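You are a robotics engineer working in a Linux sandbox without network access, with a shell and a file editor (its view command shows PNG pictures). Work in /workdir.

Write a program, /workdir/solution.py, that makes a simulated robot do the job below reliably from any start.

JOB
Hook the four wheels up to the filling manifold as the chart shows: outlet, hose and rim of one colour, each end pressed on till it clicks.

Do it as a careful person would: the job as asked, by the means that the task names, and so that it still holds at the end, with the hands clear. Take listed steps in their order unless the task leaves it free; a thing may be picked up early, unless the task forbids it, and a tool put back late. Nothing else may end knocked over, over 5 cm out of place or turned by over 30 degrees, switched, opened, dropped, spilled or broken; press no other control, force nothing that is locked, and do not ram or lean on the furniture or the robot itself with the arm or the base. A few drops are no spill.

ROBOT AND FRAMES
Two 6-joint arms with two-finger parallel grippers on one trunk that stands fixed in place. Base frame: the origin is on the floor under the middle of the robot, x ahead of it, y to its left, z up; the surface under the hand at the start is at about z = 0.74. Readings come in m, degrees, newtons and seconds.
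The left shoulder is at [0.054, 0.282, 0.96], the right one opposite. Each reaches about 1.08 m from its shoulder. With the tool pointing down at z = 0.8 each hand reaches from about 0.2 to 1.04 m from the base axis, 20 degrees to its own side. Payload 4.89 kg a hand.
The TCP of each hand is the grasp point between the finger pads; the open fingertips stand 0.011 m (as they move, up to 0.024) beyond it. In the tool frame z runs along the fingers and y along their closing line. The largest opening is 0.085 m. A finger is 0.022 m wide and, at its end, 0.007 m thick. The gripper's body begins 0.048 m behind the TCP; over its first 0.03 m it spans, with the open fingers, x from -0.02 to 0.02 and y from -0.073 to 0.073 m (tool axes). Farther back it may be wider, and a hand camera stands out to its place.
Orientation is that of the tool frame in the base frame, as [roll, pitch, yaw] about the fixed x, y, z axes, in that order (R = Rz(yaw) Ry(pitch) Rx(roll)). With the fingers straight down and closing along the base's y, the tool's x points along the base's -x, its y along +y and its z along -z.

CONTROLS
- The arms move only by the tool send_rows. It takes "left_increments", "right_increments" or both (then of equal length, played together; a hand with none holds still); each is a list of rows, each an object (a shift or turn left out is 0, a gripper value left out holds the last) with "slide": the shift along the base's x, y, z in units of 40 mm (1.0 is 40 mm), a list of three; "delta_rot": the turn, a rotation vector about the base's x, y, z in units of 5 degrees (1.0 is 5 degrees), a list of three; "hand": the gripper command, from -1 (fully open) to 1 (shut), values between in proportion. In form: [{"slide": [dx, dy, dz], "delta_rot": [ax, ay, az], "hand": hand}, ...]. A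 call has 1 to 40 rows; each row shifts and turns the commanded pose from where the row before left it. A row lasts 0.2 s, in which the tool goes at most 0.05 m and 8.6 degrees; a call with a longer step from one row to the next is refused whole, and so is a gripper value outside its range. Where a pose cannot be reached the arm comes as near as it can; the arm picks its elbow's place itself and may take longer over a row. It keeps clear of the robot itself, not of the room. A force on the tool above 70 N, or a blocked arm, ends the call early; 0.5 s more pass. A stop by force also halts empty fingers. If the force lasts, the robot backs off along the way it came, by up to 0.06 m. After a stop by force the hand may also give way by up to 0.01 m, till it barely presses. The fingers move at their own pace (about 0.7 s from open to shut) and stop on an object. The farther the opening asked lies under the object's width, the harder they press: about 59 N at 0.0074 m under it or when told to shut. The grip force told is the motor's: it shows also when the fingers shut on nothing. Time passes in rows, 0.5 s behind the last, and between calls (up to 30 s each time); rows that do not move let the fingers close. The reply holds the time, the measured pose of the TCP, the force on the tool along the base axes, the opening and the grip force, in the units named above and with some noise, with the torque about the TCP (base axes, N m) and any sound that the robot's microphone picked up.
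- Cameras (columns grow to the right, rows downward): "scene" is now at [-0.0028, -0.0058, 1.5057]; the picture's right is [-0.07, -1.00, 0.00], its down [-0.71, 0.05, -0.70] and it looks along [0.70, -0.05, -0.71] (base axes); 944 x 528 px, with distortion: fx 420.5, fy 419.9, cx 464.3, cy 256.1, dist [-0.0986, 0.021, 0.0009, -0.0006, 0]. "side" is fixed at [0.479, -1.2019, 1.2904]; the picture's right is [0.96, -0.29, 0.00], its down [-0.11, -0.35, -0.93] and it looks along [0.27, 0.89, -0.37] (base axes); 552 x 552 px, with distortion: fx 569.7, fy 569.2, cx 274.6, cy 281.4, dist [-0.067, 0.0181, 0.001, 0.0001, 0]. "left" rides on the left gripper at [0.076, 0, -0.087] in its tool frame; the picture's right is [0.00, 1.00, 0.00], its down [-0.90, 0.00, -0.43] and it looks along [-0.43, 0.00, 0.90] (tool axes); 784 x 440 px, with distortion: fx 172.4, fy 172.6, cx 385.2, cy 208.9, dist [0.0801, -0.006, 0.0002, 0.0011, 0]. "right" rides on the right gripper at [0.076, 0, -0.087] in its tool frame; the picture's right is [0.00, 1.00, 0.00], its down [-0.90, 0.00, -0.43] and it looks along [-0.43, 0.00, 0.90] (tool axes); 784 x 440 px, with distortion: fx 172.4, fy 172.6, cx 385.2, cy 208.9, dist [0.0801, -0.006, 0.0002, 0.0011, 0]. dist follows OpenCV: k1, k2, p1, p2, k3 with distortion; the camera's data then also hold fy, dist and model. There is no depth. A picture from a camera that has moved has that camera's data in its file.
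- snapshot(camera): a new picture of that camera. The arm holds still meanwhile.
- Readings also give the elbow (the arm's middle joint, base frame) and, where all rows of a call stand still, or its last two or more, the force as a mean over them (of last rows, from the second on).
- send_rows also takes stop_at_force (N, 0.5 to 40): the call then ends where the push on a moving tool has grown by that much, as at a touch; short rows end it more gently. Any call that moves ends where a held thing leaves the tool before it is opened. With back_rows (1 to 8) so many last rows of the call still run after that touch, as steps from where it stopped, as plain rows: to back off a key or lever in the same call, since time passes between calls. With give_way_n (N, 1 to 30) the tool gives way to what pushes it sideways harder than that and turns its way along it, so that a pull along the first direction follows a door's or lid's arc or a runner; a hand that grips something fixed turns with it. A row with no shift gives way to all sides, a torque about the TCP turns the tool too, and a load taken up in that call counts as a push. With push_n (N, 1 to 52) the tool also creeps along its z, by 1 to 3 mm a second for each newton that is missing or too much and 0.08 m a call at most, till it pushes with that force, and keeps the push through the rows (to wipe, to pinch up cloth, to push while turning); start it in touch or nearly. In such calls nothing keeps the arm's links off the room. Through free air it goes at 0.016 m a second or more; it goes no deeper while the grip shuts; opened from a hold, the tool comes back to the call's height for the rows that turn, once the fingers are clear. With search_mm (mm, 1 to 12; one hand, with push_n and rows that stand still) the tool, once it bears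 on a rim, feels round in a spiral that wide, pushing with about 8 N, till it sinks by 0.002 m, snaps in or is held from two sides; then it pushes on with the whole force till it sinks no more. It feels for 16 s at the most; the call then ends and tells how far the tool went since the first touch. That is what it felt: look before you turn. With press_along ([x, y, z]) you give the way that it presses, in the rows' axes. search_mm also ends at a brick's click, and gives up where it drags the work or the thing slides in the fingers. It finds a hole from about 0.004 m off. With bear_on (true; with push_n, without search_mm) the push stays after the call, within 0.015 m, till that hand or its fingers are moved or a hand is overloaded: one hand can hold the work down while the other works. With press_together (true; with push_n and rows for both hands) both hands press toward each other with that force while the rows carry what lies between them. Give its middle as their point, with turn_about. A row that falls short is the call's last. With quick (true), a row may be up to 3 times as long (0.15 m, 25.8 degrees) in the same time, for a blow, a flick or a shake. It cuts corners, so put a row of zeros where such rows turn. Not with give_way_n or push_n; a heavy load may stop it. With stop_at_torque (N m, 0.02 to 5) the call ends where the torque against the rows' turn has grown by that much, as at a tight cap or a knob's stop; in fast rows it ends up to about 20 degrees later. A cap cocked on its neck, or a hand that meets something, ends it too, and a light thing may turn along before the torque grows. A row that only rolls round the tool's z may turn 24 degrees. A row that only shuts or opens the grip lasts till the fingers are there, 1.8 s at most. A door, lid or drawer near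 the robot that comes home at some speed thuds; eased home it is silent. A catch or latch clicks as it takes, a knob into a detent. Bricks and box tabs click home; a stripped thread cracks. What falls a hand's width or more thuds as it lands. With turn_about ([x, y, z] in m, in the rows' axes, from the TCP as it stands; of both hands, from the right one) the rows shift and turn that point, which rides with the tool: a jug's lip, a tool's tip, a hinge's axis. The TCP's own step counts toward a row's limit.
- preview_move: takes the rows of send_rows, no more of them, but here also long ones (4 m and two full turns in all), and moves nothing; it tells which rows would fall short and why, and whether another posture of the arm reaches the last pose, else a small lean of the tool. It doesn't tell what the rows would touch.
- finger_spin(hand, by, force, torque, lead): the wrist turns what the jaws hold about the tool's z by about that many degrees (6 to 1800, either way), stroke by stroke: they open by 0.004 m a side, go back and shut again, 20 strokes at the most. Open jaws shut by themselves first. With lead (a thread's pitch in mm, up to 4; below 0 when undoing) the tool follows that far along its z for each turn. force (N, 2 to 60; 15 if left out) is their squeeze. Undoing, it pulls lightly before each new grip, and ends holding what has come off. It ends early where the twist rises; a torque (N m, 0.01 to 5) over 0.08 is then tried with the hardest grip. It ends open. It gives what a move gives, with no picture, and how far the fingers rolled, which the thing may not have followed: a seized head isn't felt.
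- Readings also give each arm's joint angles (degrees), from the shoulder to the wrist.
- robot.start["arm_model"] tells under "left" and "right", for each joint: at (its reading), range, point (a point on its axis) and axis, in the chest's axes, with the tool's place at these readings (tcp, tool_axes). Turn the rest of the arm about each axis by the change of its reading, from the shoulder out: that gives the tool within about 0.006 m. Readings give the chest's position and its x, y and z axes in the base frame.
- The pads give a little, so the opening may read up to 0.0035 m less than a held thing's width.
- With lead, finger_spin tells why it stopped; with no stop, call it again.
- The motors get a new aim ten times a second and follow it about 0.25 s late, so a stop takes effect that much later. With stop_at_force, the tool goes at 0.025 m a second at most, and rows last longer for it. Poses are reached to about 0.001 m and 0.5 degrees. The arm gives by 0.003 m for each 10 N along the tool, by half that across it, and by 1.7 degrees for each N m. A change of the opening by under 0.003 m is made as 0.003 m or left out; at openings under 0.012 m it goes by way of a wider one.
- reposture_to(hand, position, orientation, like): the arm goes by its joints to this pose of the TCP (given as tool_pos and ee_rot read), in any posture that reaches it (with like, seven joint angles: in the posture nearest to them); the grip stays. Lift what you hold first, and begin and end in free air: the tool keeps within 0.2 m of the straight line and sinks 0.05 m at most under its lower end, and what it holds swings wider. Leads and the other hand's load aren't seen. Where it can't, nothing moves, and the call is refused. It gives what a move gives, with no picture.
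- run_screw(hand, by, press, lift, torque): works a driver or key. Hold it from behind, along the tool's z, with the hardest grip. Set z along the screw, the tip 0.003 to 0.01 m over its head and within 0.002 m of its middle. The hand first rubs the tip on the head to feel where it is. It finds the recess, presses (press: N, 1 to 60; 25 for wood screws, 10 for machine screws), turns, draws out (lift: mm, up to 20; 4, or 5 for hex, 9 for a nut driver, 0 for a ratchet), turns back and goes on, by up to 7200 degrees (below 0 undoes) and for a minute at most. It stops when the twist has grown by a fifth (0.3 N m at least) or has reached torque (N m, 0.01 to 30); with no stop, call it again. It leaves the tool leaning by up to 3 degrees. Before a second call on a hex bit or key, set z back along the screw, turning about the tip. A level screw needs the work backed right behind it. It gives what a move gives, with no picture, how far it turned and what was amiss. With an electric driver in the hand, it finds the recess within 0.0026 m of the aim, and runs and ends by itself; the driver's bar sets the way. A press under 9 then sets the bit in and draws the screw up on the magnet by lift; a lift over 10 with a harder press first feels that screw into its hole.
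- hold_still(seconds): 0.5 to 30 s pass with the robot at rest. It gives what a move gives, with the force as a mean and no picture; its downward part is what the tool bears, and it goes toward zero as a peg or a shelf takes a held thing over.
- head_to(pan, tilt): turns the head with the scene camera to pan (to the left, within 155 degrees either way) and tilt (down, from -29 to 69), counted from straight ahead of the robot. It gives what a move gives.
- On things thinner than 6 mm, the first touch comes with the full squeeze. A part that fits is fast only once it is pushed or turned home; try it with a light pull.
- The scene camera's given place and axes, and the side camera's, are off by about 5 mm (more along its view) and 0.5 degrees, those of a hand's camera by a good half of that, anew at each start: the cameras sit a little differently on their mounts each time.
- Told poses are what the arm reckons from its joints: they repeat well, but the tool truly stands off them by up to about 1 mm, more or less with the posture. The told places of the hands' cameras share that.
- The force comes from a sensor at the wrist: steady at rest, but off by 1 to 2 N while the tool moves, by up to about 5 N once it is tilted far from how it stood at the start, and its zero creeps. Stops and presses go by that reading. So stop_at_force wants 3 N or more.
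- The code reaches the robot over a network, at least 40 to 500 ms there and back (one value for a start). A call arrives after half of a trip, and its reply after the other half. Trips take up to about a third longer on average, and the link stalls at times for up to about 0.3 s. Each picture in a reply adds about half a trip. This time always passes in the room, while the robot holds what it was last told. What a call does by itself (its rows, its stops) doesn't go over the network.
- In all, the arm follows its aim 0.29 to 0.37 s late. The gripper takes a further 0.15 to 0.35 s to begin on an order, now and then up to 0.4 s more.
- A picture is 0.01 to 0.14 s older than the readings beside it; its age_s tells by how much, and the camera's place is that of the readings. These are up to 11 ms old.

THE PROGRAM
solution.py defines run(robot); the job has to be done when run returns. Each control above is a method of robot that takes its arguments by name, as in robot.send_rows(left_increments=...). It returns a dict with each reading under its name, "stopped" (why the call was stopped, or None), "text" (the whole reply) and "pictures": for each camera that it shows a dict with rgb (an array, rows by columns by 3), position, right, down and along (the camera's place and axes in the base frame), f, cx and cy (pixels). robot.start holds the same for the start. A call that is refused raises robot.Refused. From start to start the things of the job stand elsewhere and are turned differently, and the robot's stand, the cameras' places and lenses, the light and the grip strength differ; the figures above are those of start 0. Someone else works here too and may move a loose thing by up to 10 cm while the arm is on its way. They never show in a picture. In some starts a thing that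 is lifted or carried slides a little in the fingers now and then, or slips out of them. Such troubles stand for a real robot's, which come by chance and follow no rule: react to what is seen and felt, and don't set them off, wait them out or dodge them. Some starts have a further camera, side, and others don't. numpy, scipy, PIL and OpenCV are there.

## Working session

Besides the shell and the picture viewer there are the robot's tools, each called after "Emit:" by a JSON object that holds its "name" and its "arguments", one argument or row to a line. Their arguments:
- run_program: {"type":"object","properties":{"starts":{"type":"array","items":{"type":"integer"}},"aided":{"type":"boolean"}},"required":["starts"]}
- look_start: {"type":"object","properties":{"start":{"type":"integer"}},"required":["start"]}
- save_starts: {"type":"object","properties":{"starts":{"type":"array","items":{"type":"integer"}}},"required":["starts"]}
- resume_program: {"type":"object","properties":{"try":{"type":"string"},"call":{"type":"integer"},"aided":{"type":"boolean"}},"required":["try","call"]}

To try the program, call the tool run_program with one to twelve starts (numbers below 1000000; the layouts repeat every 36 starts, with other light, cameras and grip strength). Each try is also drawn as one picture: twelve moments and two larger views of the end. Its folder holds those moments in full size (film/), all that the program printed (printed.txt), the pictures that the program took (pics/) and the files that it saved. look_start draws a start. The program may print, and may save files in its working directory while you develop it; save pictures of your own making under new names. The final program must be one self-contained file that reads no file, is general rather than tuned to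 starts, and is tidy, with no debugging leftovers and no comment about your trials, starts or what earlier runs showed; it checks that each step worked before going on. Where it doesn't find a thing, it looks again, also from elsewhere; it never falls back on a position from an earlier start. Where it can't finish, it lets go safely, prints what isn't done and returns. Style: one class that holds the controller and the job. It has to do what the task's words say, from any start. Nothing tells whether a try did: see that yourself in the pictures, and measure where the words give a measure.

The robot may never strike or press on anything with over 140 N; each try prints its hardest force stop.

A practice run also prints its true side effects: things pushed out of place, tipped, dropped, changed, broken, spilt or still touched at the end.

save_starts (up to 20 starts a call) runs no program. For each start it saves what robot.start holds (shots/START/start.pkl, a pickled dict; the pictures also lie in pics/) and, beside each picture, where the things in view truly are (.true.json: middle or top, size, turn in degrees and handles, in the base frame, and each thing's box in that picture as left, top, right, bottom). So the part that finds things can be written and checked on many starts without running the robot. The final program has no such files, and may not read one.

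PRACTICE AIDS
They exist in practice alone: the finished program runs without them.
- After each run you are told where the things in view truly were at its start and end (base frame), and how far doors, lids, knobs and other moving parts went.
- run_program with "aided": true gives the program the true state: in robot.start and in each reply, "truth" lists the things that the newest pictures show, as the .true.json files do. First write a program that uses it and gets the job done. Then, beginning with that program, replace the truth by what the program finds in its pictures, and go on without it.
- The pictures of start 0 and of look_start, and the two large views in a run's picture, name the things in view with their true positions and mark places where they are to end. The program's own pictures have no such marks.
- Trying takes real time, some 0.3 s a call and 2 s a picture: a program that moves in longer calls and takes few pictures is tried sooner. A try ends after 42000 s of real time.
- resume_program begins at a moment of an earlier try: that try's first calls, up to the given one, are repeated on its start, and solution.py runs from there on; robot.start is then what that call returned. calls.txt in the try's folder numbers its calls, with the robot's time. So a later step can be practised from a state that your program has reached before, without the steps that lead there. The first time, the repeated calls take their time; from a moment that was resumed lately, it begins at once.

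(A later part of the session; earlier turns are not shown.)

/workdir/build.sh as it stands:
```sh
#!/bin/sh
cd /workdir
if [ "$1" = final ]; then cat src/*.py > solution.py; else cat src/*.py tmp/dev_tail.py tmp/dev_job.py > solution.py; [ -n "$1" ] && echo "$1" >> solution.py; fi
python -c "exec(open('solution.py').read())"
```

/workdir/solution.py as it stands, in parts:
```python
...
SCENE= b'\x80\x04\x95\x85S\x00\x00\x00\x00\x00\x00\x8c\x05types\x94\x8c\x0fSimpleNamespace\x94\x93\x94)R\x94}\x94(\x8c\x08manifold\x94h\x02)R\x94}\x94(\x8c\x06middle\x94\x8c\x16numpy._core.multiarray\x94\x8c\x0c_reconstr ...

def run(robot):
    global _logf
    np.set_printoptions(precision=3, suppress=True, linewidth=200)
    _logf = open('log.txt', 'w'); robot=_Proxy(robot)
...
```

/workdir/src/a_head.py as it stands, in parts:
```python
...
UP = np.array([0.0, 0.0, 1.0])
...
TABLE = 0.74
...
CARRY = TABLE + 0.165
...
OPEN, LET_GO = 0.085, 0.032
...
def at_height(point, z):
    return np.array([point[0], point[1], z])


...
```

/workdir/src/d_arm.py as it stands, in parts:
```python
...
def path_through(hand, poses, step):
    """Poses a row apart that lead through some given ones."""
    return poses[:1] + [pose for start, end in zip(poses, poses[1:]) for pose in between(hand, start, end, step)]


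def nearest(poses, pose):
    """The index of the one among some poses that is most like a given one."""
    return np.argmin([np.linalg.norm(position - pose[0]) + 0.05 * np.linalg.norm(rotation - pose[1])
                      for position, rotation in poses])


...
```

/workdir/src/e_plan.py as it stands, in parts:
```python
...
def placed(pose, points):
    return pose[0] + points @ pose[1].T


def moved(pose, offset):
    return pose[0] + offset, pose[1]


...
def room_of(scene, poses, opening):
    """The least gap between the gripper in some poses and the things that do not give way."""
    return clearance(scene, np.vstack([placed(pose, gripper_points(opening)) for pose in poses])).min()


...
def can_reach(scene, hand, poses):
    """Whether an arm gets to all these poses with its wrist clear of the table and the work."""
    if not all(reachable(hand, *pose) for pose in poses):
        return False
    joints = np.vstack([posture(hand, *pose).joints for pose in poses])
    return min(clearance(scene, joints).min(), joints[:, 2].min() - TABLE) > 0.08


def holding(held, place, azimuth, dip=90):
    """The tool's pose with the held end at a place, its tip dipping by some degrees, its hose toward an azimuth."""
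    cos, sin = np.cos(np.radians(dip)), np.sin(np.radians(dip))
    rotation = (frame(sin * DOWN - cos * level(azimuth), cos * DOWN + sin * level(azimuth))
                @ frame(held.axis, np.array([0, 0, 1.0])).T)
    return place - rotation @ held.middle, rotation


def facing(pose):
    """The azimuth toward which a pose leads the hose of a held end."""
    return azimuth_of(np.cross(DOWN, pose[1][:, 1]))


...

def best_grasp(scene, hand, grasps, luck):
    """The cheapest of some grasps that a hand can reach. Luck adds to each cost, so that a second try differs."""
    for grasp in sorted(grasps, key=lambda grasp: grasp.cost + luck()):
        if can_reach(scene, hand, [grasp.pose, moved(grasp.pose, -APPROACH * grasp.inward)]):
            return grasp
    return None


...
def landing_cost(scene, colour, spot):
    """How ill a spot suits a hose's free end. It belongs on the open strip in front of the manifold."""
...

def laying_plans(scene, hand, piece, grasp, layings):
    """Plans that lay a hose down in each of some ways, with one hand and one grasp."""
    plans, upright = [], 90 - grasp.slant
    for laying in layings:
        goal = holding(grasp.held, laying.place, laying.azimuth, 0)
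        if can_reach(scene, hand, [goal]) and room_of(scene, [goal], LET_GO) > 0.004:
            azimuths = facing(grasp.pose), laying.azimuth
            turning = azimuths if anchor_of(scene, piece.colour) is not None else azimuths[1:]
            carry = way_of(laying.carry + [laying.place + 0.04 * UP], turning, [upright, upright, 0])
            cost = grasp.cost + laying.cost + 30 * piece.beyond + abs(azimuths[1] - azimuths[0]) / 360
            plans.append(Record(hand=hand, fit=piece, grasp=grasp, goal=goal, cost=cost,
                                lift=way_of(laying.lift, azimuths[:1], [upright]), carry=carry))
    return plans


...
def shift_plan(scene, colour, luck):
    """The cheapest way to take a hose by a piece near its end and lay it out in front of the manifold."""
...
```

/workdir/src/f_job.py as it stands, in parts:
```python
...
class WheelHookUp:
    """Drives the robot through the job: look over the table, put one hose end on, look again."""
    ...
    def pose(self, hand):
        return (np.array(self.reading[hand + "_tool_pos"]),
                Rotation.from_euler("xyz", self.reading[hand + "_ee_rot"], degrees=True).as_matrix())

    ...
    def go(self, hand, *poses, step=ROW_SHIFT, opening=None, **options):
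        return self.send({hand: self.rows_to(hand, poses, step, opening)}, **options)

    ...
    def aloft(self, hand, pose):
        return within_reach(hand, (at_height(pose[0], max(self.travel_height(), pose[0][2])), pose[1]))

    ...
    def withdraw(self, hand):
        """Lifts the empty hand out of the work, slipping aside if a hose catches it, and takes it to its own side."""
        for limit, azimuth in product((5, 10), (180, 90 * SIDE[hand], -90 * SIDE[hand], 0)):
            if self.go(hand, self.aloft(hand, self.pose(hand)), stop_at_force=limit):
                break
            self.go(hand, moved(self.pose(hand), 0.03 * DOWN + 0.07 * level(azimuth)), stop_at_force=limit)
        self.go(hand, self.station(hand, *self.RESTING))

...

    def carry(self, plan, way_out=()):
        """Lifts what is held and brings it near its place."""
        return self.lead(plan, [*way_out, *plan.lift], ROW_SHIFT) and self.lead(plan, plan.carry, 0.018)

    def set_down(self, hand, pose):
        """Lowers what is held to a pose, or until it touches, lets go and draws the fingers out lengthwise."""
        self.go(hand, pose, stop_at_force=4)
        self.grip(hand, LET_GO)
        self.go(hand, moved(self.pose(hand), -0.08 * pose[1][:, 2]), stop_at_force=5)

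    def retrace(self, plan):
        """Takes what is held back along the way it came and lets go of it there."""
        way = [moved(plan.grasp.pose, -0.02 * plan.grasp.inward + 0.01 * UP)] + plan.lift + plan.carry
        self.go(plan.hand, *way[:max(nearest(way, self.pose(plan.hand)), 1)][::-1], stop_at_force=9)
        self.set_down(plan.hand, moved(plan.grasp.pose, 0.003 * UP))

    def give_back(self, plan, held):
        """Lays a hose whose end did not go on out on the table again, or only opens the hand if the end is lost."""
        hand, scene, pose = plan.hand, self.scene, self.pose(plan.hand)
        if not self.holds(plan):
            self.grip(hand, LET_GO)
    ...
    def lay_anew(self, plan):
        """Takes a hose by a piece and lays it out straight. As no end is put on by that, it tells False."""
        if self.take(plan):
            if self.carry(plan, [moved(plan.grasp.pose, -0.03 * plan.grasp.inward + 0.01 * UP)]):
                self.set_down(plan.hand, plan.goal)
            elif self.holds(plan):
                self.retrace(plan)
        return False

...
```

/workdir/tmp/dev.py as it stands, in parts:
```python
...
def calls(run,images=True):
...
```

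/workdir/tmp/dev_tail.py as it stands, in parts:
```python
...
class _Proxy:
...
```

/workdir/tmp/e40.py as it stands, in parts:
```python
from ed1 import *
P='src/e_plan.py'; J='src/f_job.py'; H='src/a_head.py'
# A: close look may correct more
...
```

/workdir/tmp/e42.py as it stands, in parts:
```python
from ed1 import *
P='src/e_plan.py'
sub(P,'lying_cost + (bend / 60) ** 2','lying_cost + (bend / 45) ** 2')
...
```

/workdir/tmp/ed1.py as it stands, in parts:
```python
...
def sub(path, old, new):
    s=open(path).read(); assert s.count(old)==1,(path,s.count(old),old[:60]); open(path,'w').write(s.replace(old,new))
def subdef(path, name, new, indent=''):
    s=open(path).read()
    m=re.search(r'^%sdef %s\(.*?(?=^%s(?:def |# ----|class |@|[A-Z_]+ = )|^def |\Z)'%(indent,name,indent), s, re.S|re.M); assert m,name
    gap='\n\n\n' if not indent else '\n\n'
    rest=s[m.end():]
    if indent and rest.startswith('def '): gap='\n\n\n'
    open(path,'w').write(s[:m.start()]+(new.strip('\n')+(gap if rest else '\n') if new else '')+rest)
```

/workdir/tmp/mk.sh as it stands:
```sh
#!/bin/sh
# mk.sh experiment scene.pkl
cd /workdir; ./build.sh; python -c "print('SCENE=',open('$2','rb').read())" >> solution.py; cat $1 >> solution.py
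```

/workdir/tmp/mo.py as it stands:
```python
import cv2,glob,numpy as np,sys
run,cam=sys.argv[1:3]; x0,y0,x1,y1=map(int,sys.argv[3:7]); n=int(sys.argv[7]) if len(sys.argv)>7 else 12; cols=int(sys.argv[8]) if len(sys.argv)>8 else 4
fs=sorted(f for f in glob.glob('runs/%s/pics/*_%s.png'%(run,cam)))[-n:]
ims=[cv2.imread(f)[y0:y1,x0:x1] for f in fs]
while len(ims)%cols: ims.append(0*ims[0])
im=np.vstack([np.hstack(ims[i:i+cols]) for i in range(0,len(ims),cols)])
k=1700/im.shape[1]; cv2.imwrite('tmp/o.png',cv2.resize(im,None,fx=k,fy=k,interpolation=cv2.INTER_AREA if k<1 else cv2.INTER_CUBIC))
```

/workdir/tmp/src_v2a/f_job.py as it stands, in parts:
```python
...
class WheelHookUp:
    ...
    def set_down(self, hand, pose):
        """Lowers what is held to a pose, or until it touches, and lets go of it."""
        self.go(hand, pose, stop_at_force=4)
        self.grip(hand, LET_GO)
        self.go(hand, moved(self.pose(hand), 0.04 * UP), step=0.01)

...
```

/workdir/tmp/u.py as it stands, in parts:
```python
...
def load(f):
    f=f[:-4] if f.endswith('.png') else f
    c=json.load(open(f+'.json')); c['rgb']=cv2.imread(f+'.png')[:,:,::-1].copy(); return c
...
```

View /workdir/tmp/o.png

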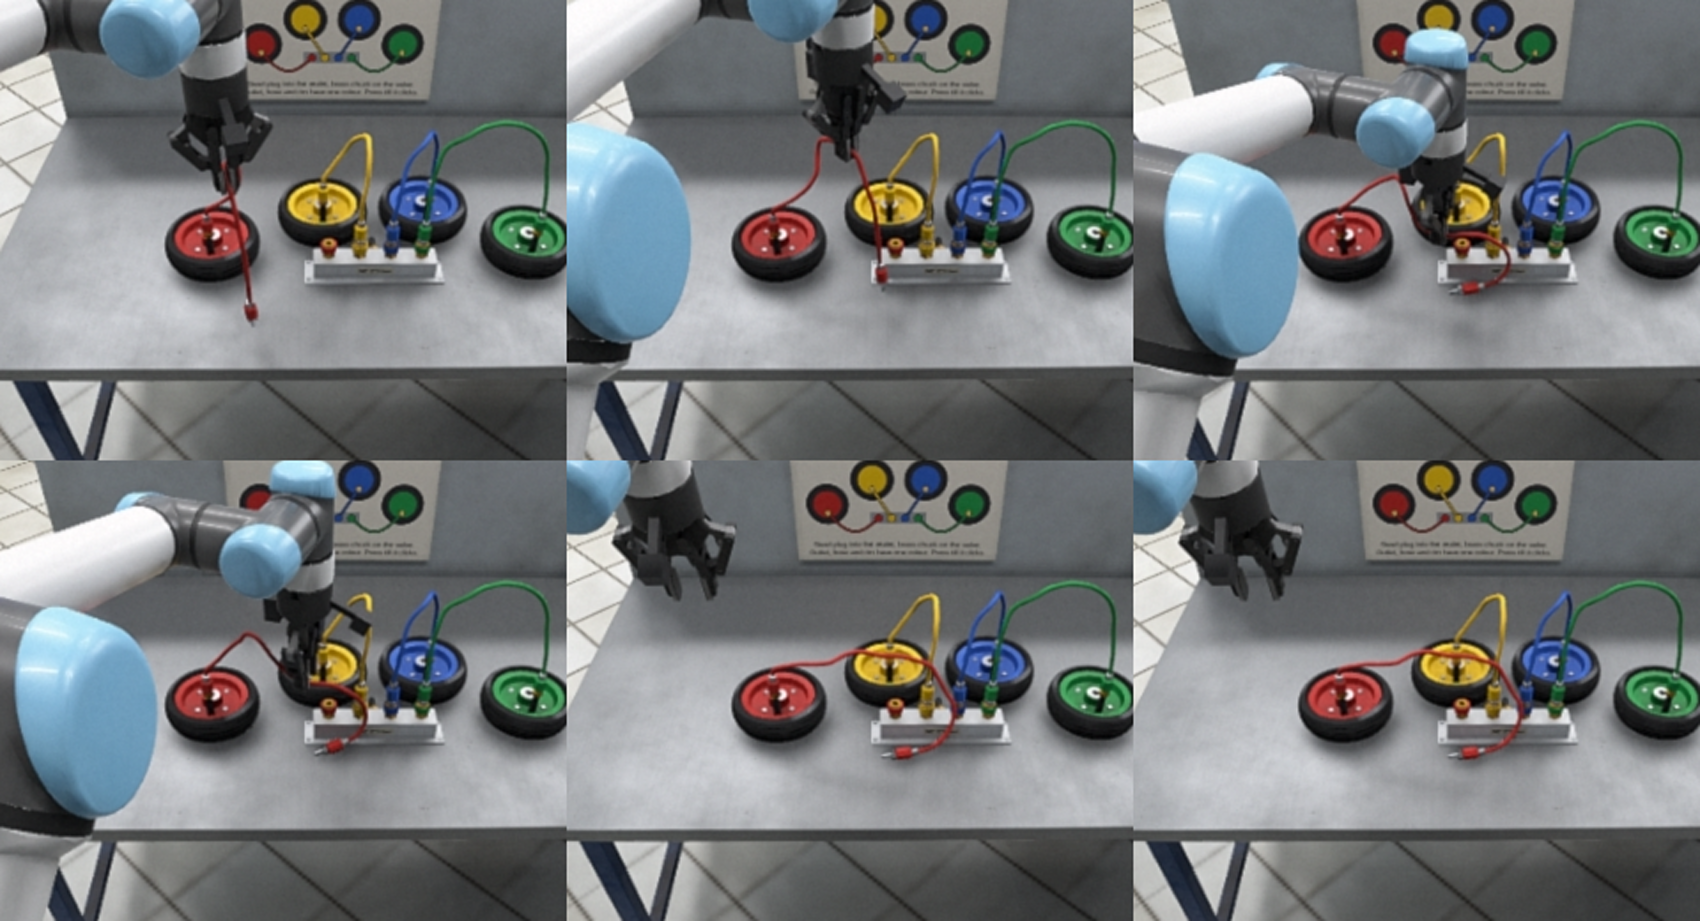

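```bash
cd /workdir && cat > tmp/exp2.py <<'E'

def run(robot):
    global _logf
    np.set_printoptions(precision=3, suppress=True, linewidth=200)
    _logf = open('log.txt', 'w'); robot=_Proxy(robot)
    j=WheelHookUp.__new__(WheelHookUp); j.robot=robot; j.reading=robot.start; j.snaps=0
    s=j.scene=_pk.loads(SCENE); j.pressed={e:Record(snapped=True) for e in s.on}; j.setbacks=Counter()
    snap=lambda: robot.snapshot(camera='right')
    for kw in SEQ: j.reading=robot.send_rows(**kw)
    snap()
    j.set_down('right',j.pose('right')); snap()
    j.go('right', j.aloft('right', j.pose('right')), stop_at_force=5); snap()
    j.withdraw('right'); snap()
E
tmp/mk.sh tmp/exp2.py runs/029_start85/scene09.pkl; python - <<'E' >> solution.py
import sys; sys.path.insert(0,'tmp')
from dev import *
print('SEQ=',[kw for i,(n,kw,r) in enumerate(calls('runs/029_start85',False)) if 340<=i<=345])
E
python tmp/rq.py shift runs/029_start85:9
```

```text
029:85 9 right yellow hose cost 4.2 | grasp c0.1  beyond 0.06 | hang False to [ 0.68 -0.48  0.77] az 90 
        -> left yellow hose cost 5.5 | grasp c0.1  beyond 0.06 | hang True to [ 0.71 -0.18  0.77] az 90 8.3s
```

Emit:
{"name": "resume_program", "arguments": {
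  "try": "029_start85",
  "call": 339
}}

```text
start 85: the program ran to its end; ended at 1096 s after 16 calls; force stops 0; side effects: fh yellow hose plug on the floor; fh yellow hose chuck on the floor; picture: runs/034_start85/film.png
truly, at the start (base frame, m): red filling hose middle [0.678, 0.12, 0.744]; red hose plug middle [0.692, 0.369, 0.749], turned -176.0 degrees; red valve chuck middle [0.668, -0.121, 0.749], turned -179.0 degrees; green filling hose middle [0.693, -0.153, 0.744]; green hose plug middle [0.693, 0.096, 0.749], turned -173.0 degrees; green valve chuck middle [0.694, -0.394, 0.749], turned -176.0 degrees; yellow filling hose middle [0.76, 0.266, 0.745]; yellow hose plug middle [0.784, 0.443, 0.749], turned 179.0 degrees; yellow valve chuck middle [0.735, 0.097, 0.749], turned -179.0 degrees; blue filling hose middle [0.734, -0.18, 0.745]; blue hose plug middle [0.726, -0.002, 0.749], turned -169.0 degrees; blue valve chuck middle [0.737, -0.352, 0.749], turned -173.0 degrees; green-rimmed wheel middle [0.855, -0.265, 0.779], turned -90.0 degrees; red-rimmed wheel middle [0.843, 0.268, 0.78], turned -90.0 degrees; yellow-rimmed wheel middle [0.94, 0.094, 0.779], turned -93.0 degrees; blue-rimmed wheel middle [0.95, -0.098, 0.779], turned -90.0 degrees
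truly, at the end (base frame, m): red filling hose middle [0.669, 0.287, 0.747]; red hose plug middle [0.677, 0.536, 0.749], turned -3.0 degrees; red valve chuck middle [0.659, 0.046, 0.749], turned 177.0 degrees; green filling hose middle [0.811, -0.165, 0.95]; green hose plug middle [0.8, -0.075, 0.822], turned 0.0 degrees; green valve chuck middle [0.82, -0.265, 0.83], turned -70.0 degrees; yellow filling hose middle [0.541, 0.033, 0.009]; yellow hose plug middle [0.692, 0.126, 0.009], turned 134.0 degrees; yellow valve chuck middle [0.384, 0.006, 0.009], turned -125.0 degrees; blue filling hose middle [0.855, -0.067, 0.919]; blue hose plug middle [0.8, -0.025, 0.822], turned -110.0 degrees; blue valve chuck middle [0.916, -0.098, 0.83], turned -23.0 degrees; green-rimmed wheel middle [0.854, -0.265, 0.779], turned -90.0 degrees; blue-rimmed wheel middle [0.95, -0.098, 0.779], turned -90.0 degrees
```

```bash
cd /workdir && cat runs/034_start85/log.txt | cut -c1-150; python tmp/mo.py 034_start85 right 150 0 630 400 4 4
```

```text
   #1 r t1042 7 {'stop_at_force': 5} [0.734, -0.033, 0.937] F [-0.5, -1.8, -2.0] w 0.0056  
   #2 r t1052 31 {'stop_at_force': 5} [0.6959, -0.2515, 0.9358] F [1.9, 0.7, -3.3] w 0.0056 stopped in row 14 (right hand): the force on the tool chan
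   #3 r t1054 3  [0.7014, -0.2177, 0.937] F [0.4, -2.0, -1.7] w 0.0056  
   #4 r t1056 20 {'stop_at_force': 5} [0.6964, -0.2452, 0.9358] F [1.4, 0.4, -2.9] w 0.0056 stopped in row 3 (right hand): the force on the tool chang
   #5 r t1071 16 {'stop_at_force': 9} [0.7203, -0.0391, 0.803] F [-2.1, -3.3, -0.7] w 0.0056  
   #6 r t1073 2 {'stop_at_force': 4} [0.7286, -0.0346, 0.7778] F [-2.1, -3.1, -0.3] w 0.0056  
   #7 snap right
   #8 r t1075 2 {'stop_at_force': 4} [0.7286, -0.0346, 0.7779] F [-2.1, -3.3, -0.2] w 0.0056  
   #9 r t1076 1  [0.7286, -0.0346, 0.7779] F [-2.4, -3.1, -0.1] w 0.0316  
   #10 r t1081 4 {'stop_at_force': 5} [0.6939, -0.0498, 0.8482] F [-2.2, -3.0, -1.3] w 0.0316  
   #11 snap right
   #12 r t1092 9 {'stop_at_force': 5} [0.6942, -0.0502, 1.1004] F [-2.5, -2.9, -1.0] w 0.0316  ['heard: thud, thud, thud']
   #13 snap right
 > withdraw
   #14 r t1094 2 {'stop_at_force': 5} [0.6942, -0.0502, 1.1002] F [-2.6, -3.0, -0.9] w 0.0316  
   #15 r t1096 6  [0.6805, -0.2196, 1.1002] F [0.1, -2.4, -0.3] w 0.0316  
   #16 snap right
```

View /workdir/tmp/o.png

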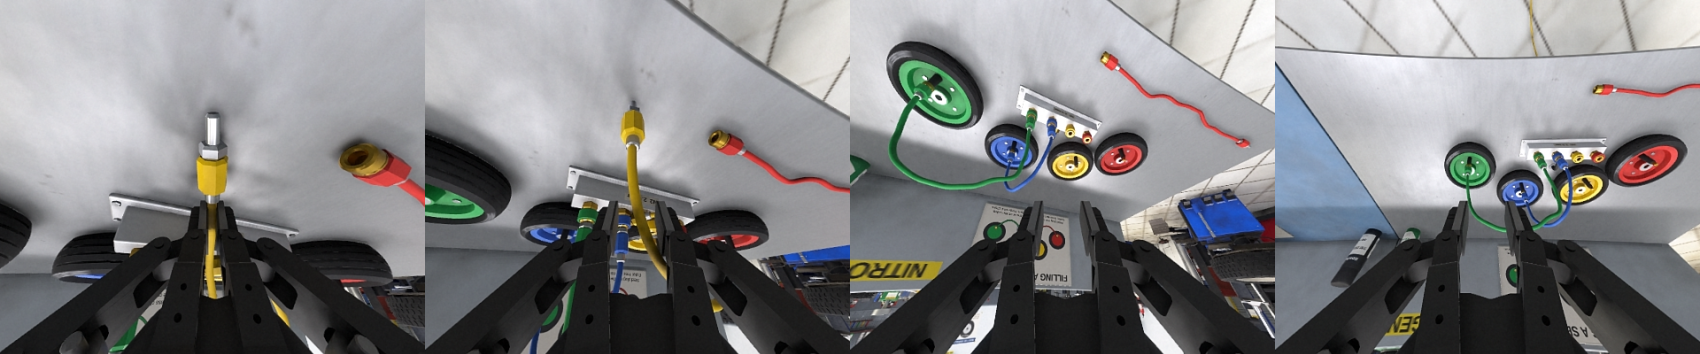

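```bash
cd /workdir && cat > tmp/e43.py <<'E'
from ed1 import *
P='src/e_plan.py'; J='src/f_job.py'
sub(J,'''        """Lowers what is held to a pose, or until it touches, lets go and draws the fingers out lengthwise."""''','''        """Lowers what is held to a pose, or until it touches, and lets go of it."""''')
sub(J,'''        self.go(hand, moved(self.pose(hand), -0.08 * pose[1][:, 2]), stop_at_force=5)''','''        self.go(hand, moved(self.pose(hand), 0.04 * UP), step=0.01)''')
subdef(J,'retrace','''    def retrace(self, plan):
        """Takes what is held back along the way it came, as far as the first place where it can be laid down."""
        hand, grasp = plan.hand, plan.grasp
        way = path_through(hand, [lifted_off(grasp)] + plan.lift + plan.carry, 0.03)
        back = way[:max(nearest(way, self.pose(hand)), 1)][::-1]
        rests = [rest_below(self.scene, plan, pose) for pose in back[:-1]] + [moved(grasp.pose, 0.003 * UP)]
        first = [rest is None for rest in rests].index(False)
        self.go(hand, *back[:first + 1], stop_at_force=9)
        self.set_down(hand, rests[first])
''','    ')
s=open(J).read()
s=s.replace("self.carry(plan, [moved(plan.grasp.pose, -0.03 * plan.grasp.inward + 0.01 * UP)])","self.carry(plan, lifted_off(plan.grasp))")
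s=s.replace("def carry(self, plan, way_out=()):","def carry(self, plan, *way_out):")
open(J,'w').write(s)
sub(P,'''def best_grasp(''','''def lifted_off(grasp):
    return moved(grasp.pose, 0.01 * UP - 0.03 * grasp.inward)


def best_grasp(''')
sub(P,'''def laying_plans(''','''def can_let_go(scene, hand, pose):
    return can_reach(scene, hand, [pose]) and room_of(scene, [pose], LET_GO) > 0.004


def rest_below(scene, plan, pose):
    """The pose that lays what is held on the table under a low pose; None where there is no room for that."""
    place = at_height(placed(pose, plan.grasp.held.middle), TABLE + 0.014)
    rest = holding(plan.grasp.held, place, facing(pose), 0)
    suits = pose[0][2] < CARRY + 0.08 and landing_cost(scene, plan.fit.colour, place) < 4
    return rest if suits and can_let_go(scene, plan.hand, rest) else None


def laying_plans(''')
sub(P,'''        if can_reach(scene, hand, [goal]) and room_of(scene, [goal], LET_GO) > 0.004:''','''        if can_let_go(scene, hand, goal):''')
E
PYTHONPATH=tmp python tmp/e43.py; cat > tmp/exp2.py <<'E'

def run(robot):
    global _logf
    np.set_printoptions(precision=3, suppress=True, linewidth=200)
    _logf = open('log.txt', 'w'); robot=_Proxy(robot)
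    j=WheelHookUp.__new__(WheelHookUp); j.robot=robot; j.reading=robot.start; j.snaps=0
    s=j.scene=_pk.loads(SCENE); j.pressed={e:Record(snapped=True) for e in s.on}; j.setbacks=Counter()
    snap=lambda: (robot.snapshot(camera='right'),robot.snapshot(camera='scene'))
    p=_pk.loads(PLAN)
    j.carry(p,lifted_off(p.grasp)); snap()
    j.retrace(p); snap()
    j.withdraw('right'); snap()
E
tmp/mk.sh tmp/exp2.py runs/029_start85/scene09.pkl; python - <<'E' >> solution.py
import sys,glob,pickle
exec(''.join(open(f).read() for f in sorted(glob.glob('tmp/src_v7/*.py'))))
p=shift_plan(pickle.load(open('runs/029_start85/scene09.pkl','rb')),'yellow',lambda:0)
print(p.hand,p.goal[0],file=sys.stderr)
print('PLAN=',pickle.dumps(p))
E
```

```text
right [ 0.68086906 -0.48465512  0.76585209]
```

Emit:
{"name": "resume_program", "arguments": {
  "try": "029_start85",
  "call": 339
}}

```text
start 85: the program ran to its end; ended at 1087 s after 16 calls; force stops 0; side effects: none; picture: runs/035_start85/film.png
truly, at the start (base frame, m): red filling hose middle [0.678, 0.12, 0.744]; red hose plug middle [0.692, 0.369, 0.749], turned -176.0 degrees; red valve chuck middle [0.668, -0.121, 0.749], turned -179.0 degrees; green filling hose middle [0.693, -0.153, 0.744]; green hose plug middle [0.693, 0.096, 0.749], turned -173.0 degrees; green valve chuck middle [0.694, -0.394, 0.749], turned -176.0 degrees; yellow filling hose middle [0.76, 0.266, 0.745]; yellow hose plug middle [0.784, 0.443, 0.749], turned 179.0 degrees; yellow valve chuck middle [0.735, 0.097, 0.749], turned -179.0 degrees; blue filling hose middle [0.734, -0.18, 0.745]; blue hose plug middle [0.726, -0.002, 0.749], turned -169.0 degrees; blue valve chuck middle [0.737, -0.352, 0.749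], turned -173.0 degrees; green-rimmed wheel middle [0.855, -0.265, 0.779], turned -90.0 degrees; red-rimmed wheel middle [0.843, 0.268, 0.78], turned -90.0 degrees; yellow-rimmed wheel middle [0.94, 0.094, 0.779], turned -93.0 degrees; blue-rimmed wheel middle [0.95, -0.098, 0.779], turned -90.0 degrees
truly, at the end (base frame, m): red filling hose middle [0.669, 0.287, 0.747]; red hose plug middle [0.677, 0.536, 0.749], turned -3.0 degrees; red valve chuck middle [0.659, 0.046, 0.749], turned 177.0 degrees; green filling hose middle [0.811, -0.165, 0.951]; green hose plug middle [0.8, -0.075, 0.822], turned 0.0 degrees; green valve chuck middle [0.82, -0.265, 0.83], turned -70.0 degrees; yellow filling hose middle [0.718, -0.111, 0.762]; yellow hose plug middle [0.689, -0.283, 0.749], turned -4.0 degrees; yellow valve chuck middle [0.808, -0.002, 0.789], turned 74.0 degrees; blue filling hose middle [0.855, -0.067, 0.919]; blue hose plug middle [0.8, -0.025, 0.822], turned -110.0 degrees; blue valve chuck middle [0.916, -0.098, 0.83], turned -23.0 degrees; green-rimmed wheel middle [0.854, -0.265, 0.779], turned -90.0 degrees; blue-rimmed wheel middle [0.95, -0.098, 0.779], turned -90.0 degrees
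```

```bash
cd /workdir && cat runs/035_start85/log.txt | cut -c1-150; python tmp/mo.py 035_start85 scene 330 90 650 350 3 3
```

```text
 > carry
   #1 r t1042 7 {'stop_at_force': 5} [0.7335, -0.0328, 0.9365] F [-0.5, -1.8, -1.7] w 0.0056  
   #2 r t1052 31 {'stop_at_force': 5} [0.6963, -0.2492, 0.9366] F [2.0, 1.4, -3.5] w 0.0056 stopped in row 14 (right hand): the force on the tool chan
   #3 r t1054 3  [0.701, -0.2176, 0.9371] F [0.3, -2.1, -1.9] w 0.0056  
   #4 r t1056 20 {'stop_at_force': 5} [0.696, -0.2439, 0.9358] F [1.6, 0.8, -3.0] w 0.0056 stopped in row 3 (right hand): the force on the tool change
CARRY False
   #5 snap right
   #6 snap scene
 > retrace
   #7 r t1058 2 {'stop_at_force': 9} [0.6986, -0.2353, 0.9375] F [1.0, -1.7, -2.1] w 0.0056  
   #8 r t1066 6 {'stop_at_force': 4} [0.6976, -0.2341, 0.766] F [0.1, -1.9, -0.8] w 0.0056  
   #9 r t1068 1  [0.6976, -0.2341, 0.766] F [0.4, -1.6, -0.4] w 0.0316  
   #10 r t1070 6  [0.6972, -0.234, 0.8059] F [0.3, -2.2, -1.6] w 0.0316  
RETRACED
   #11 snap right
   #12 snap scene
 > withdraw
   #13 r t1083 10 {'stop_at_force': 5} [0.6976, -0.2342, 1.1001] F [0.3, -1.8, -1.5] w 0.0316  
   #14 r t1086 13  [0.6795, -0.2195, 1.1007] F [-0.2, -2.5, -0.5] w 0.0316  
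   #15 snap right
   #16 snap scene
```

View /workdir/tmp/o.png

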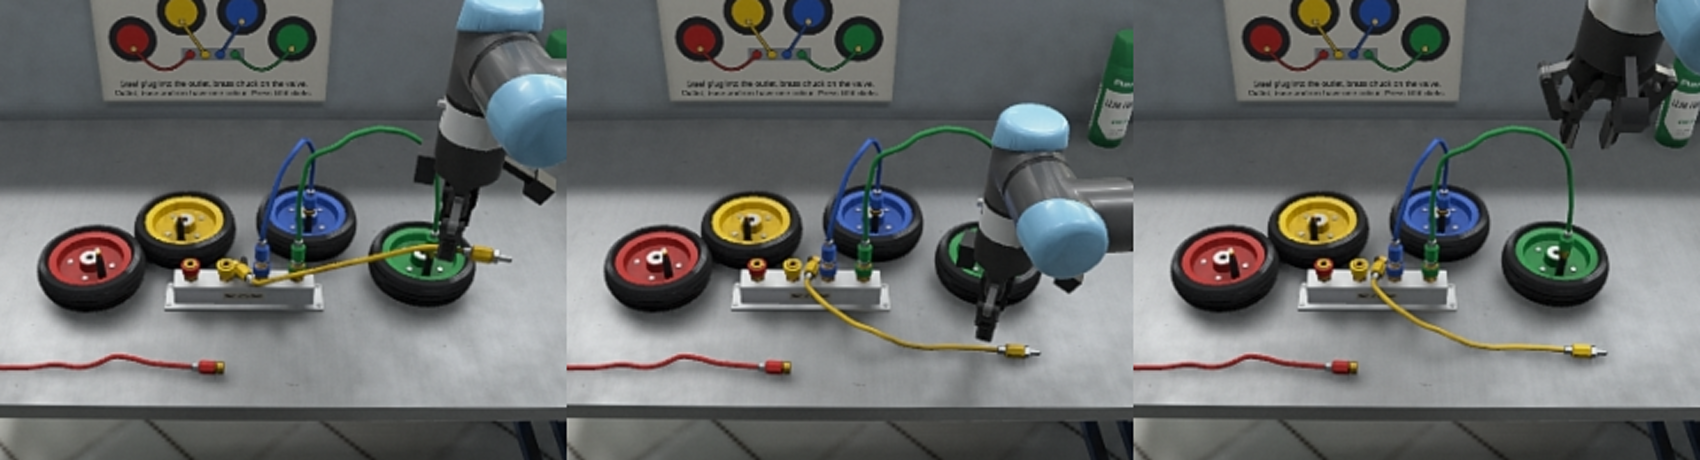

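```bash
cd /workdir && ls src tmp | head -100 && wc -l src/* && cp -r src tmp/src_v8 && ./build.sh && python -c "import ast;ast.parse(open('solution.py').read())" && timeout 500 python tmp/rq.py next runs/029_start{98,120,114,132,102}:1 runs/026_start111:1 2>&1 | tail -40
```

```text
src:
a_head.py
b_vision.py
c_find.py
c_find2.py
d_arm.py
e_plan.py
f_job.py

tmp:
a.png
a.txt
a1.png
a2.png
a3.png
arch.py
b.png
b.txt
b1.py
b2.py
b3.pkl
b3.py
b4.py
b5.py
b5.txt
b6.py
b6a.txt
b6b.txt
b7.py
base.py
c.png
c1.py
c2.py
cache_024_start42_5.pkl
cache_024_start84_10.pkl
cache_024_start96_7.pkl
cache_026_start50_11.pkl
cache_026_start53_6.pkl
cache_026_start67_15.pkl
cal.py
cal2.py
cal3.py
cal4.py
cal5.py
cases.pkl
cl.py
cv.py
d1.py
d2.py
d3.py
dev.py
dev_job.py
dev_tail.py
e.py
e1.py
e2.py
e3.py
e30.py
e31.py
e32.py
e33.py
e34.py
e4.py
e40.py
e41.py
e42.py
e43.py
e_run.py
ed1.py
edges.npy
exp1.py
exp2.py
f1.py
fm.py
h1.py
h1.txt
h2.py
h_piv.py
harness.py
held.py
land.py
lg.sh
m.py
m0.png
m1.png
m1.py
m2.png
m2.py
m3.py
mk.py
mk.sh
mo.py
mont.py
mounts.npy
mt.py
o.png
o1.png
obs.pkl
pic.py
plan.png
  160 src/a_head.py
  189 src/b_vision.py
  112 src/c_find.py
  287 src/c_find2.py
   75 src/d_arm.py
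  497 src/e_plan.py
  447 src/f_job.py
 1767 total
029:98 1 right green chuck cost 8.2 | grasp c0.1  | seat az 110 c0.0 | hang True land [ 0.68 -0.02] 
        -> right green hose cost 21.0 | grasp c11.3  beyond 0.06 | hang True to [ 0.68 -0.22  0.78] az -89 10.2s
029:120 1 right red plug cost 8.1 | grasp c0.2  | seat az -50 c0.0 | hang True land [ 0.68 -0.29] 
        -> right red hose cost 8.6 | grasp c0.1  beyond 0.06 | hang True to [ 0.68 -0.11  0.77] az -90 3.0s
029:114 1 left red plug cost 7.8 | grasp c0.1  | seat az 60 c0.0 | hang True land [0.76 0.41] 
        -> right red hose cost 8.9 | grasp c0.1  beyond 0.16 | hang True to [ 0.71 -0.23  0.77] az -90 6.0s
029:132 1 left red plug cost 11.6 | grasp c4.8  | seat az 70 c0.0 | hang True land [0.76 0.46] 
        -> right blue plug cost 2.7 | grasp c0.1  | seat az -70 c0.0 | hang False land [ 0.73 -0.23] 8.5s
029:102 1 left yellow chuck cost 4.3 | grasp c0.1  | seat az -100 c0.0 | hang True land [ 0.7  -0.03] 
        -> left yellow plug cost 5.2 | grasp c0.1  | seat az 70 c0.0 | hang True land [0.72 0.23] 19.4s
026:111 1 right green chuck cost 9.5 | grasp c0.1  | seat az 90 c0.0 | hang True land [0.71 0.17] 
        -> right green hose cost 8.4 | grasp c0.9  beyond 0.16 | hang True to [ 0.75 -0.08  0.77] az -89 4.4s
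```

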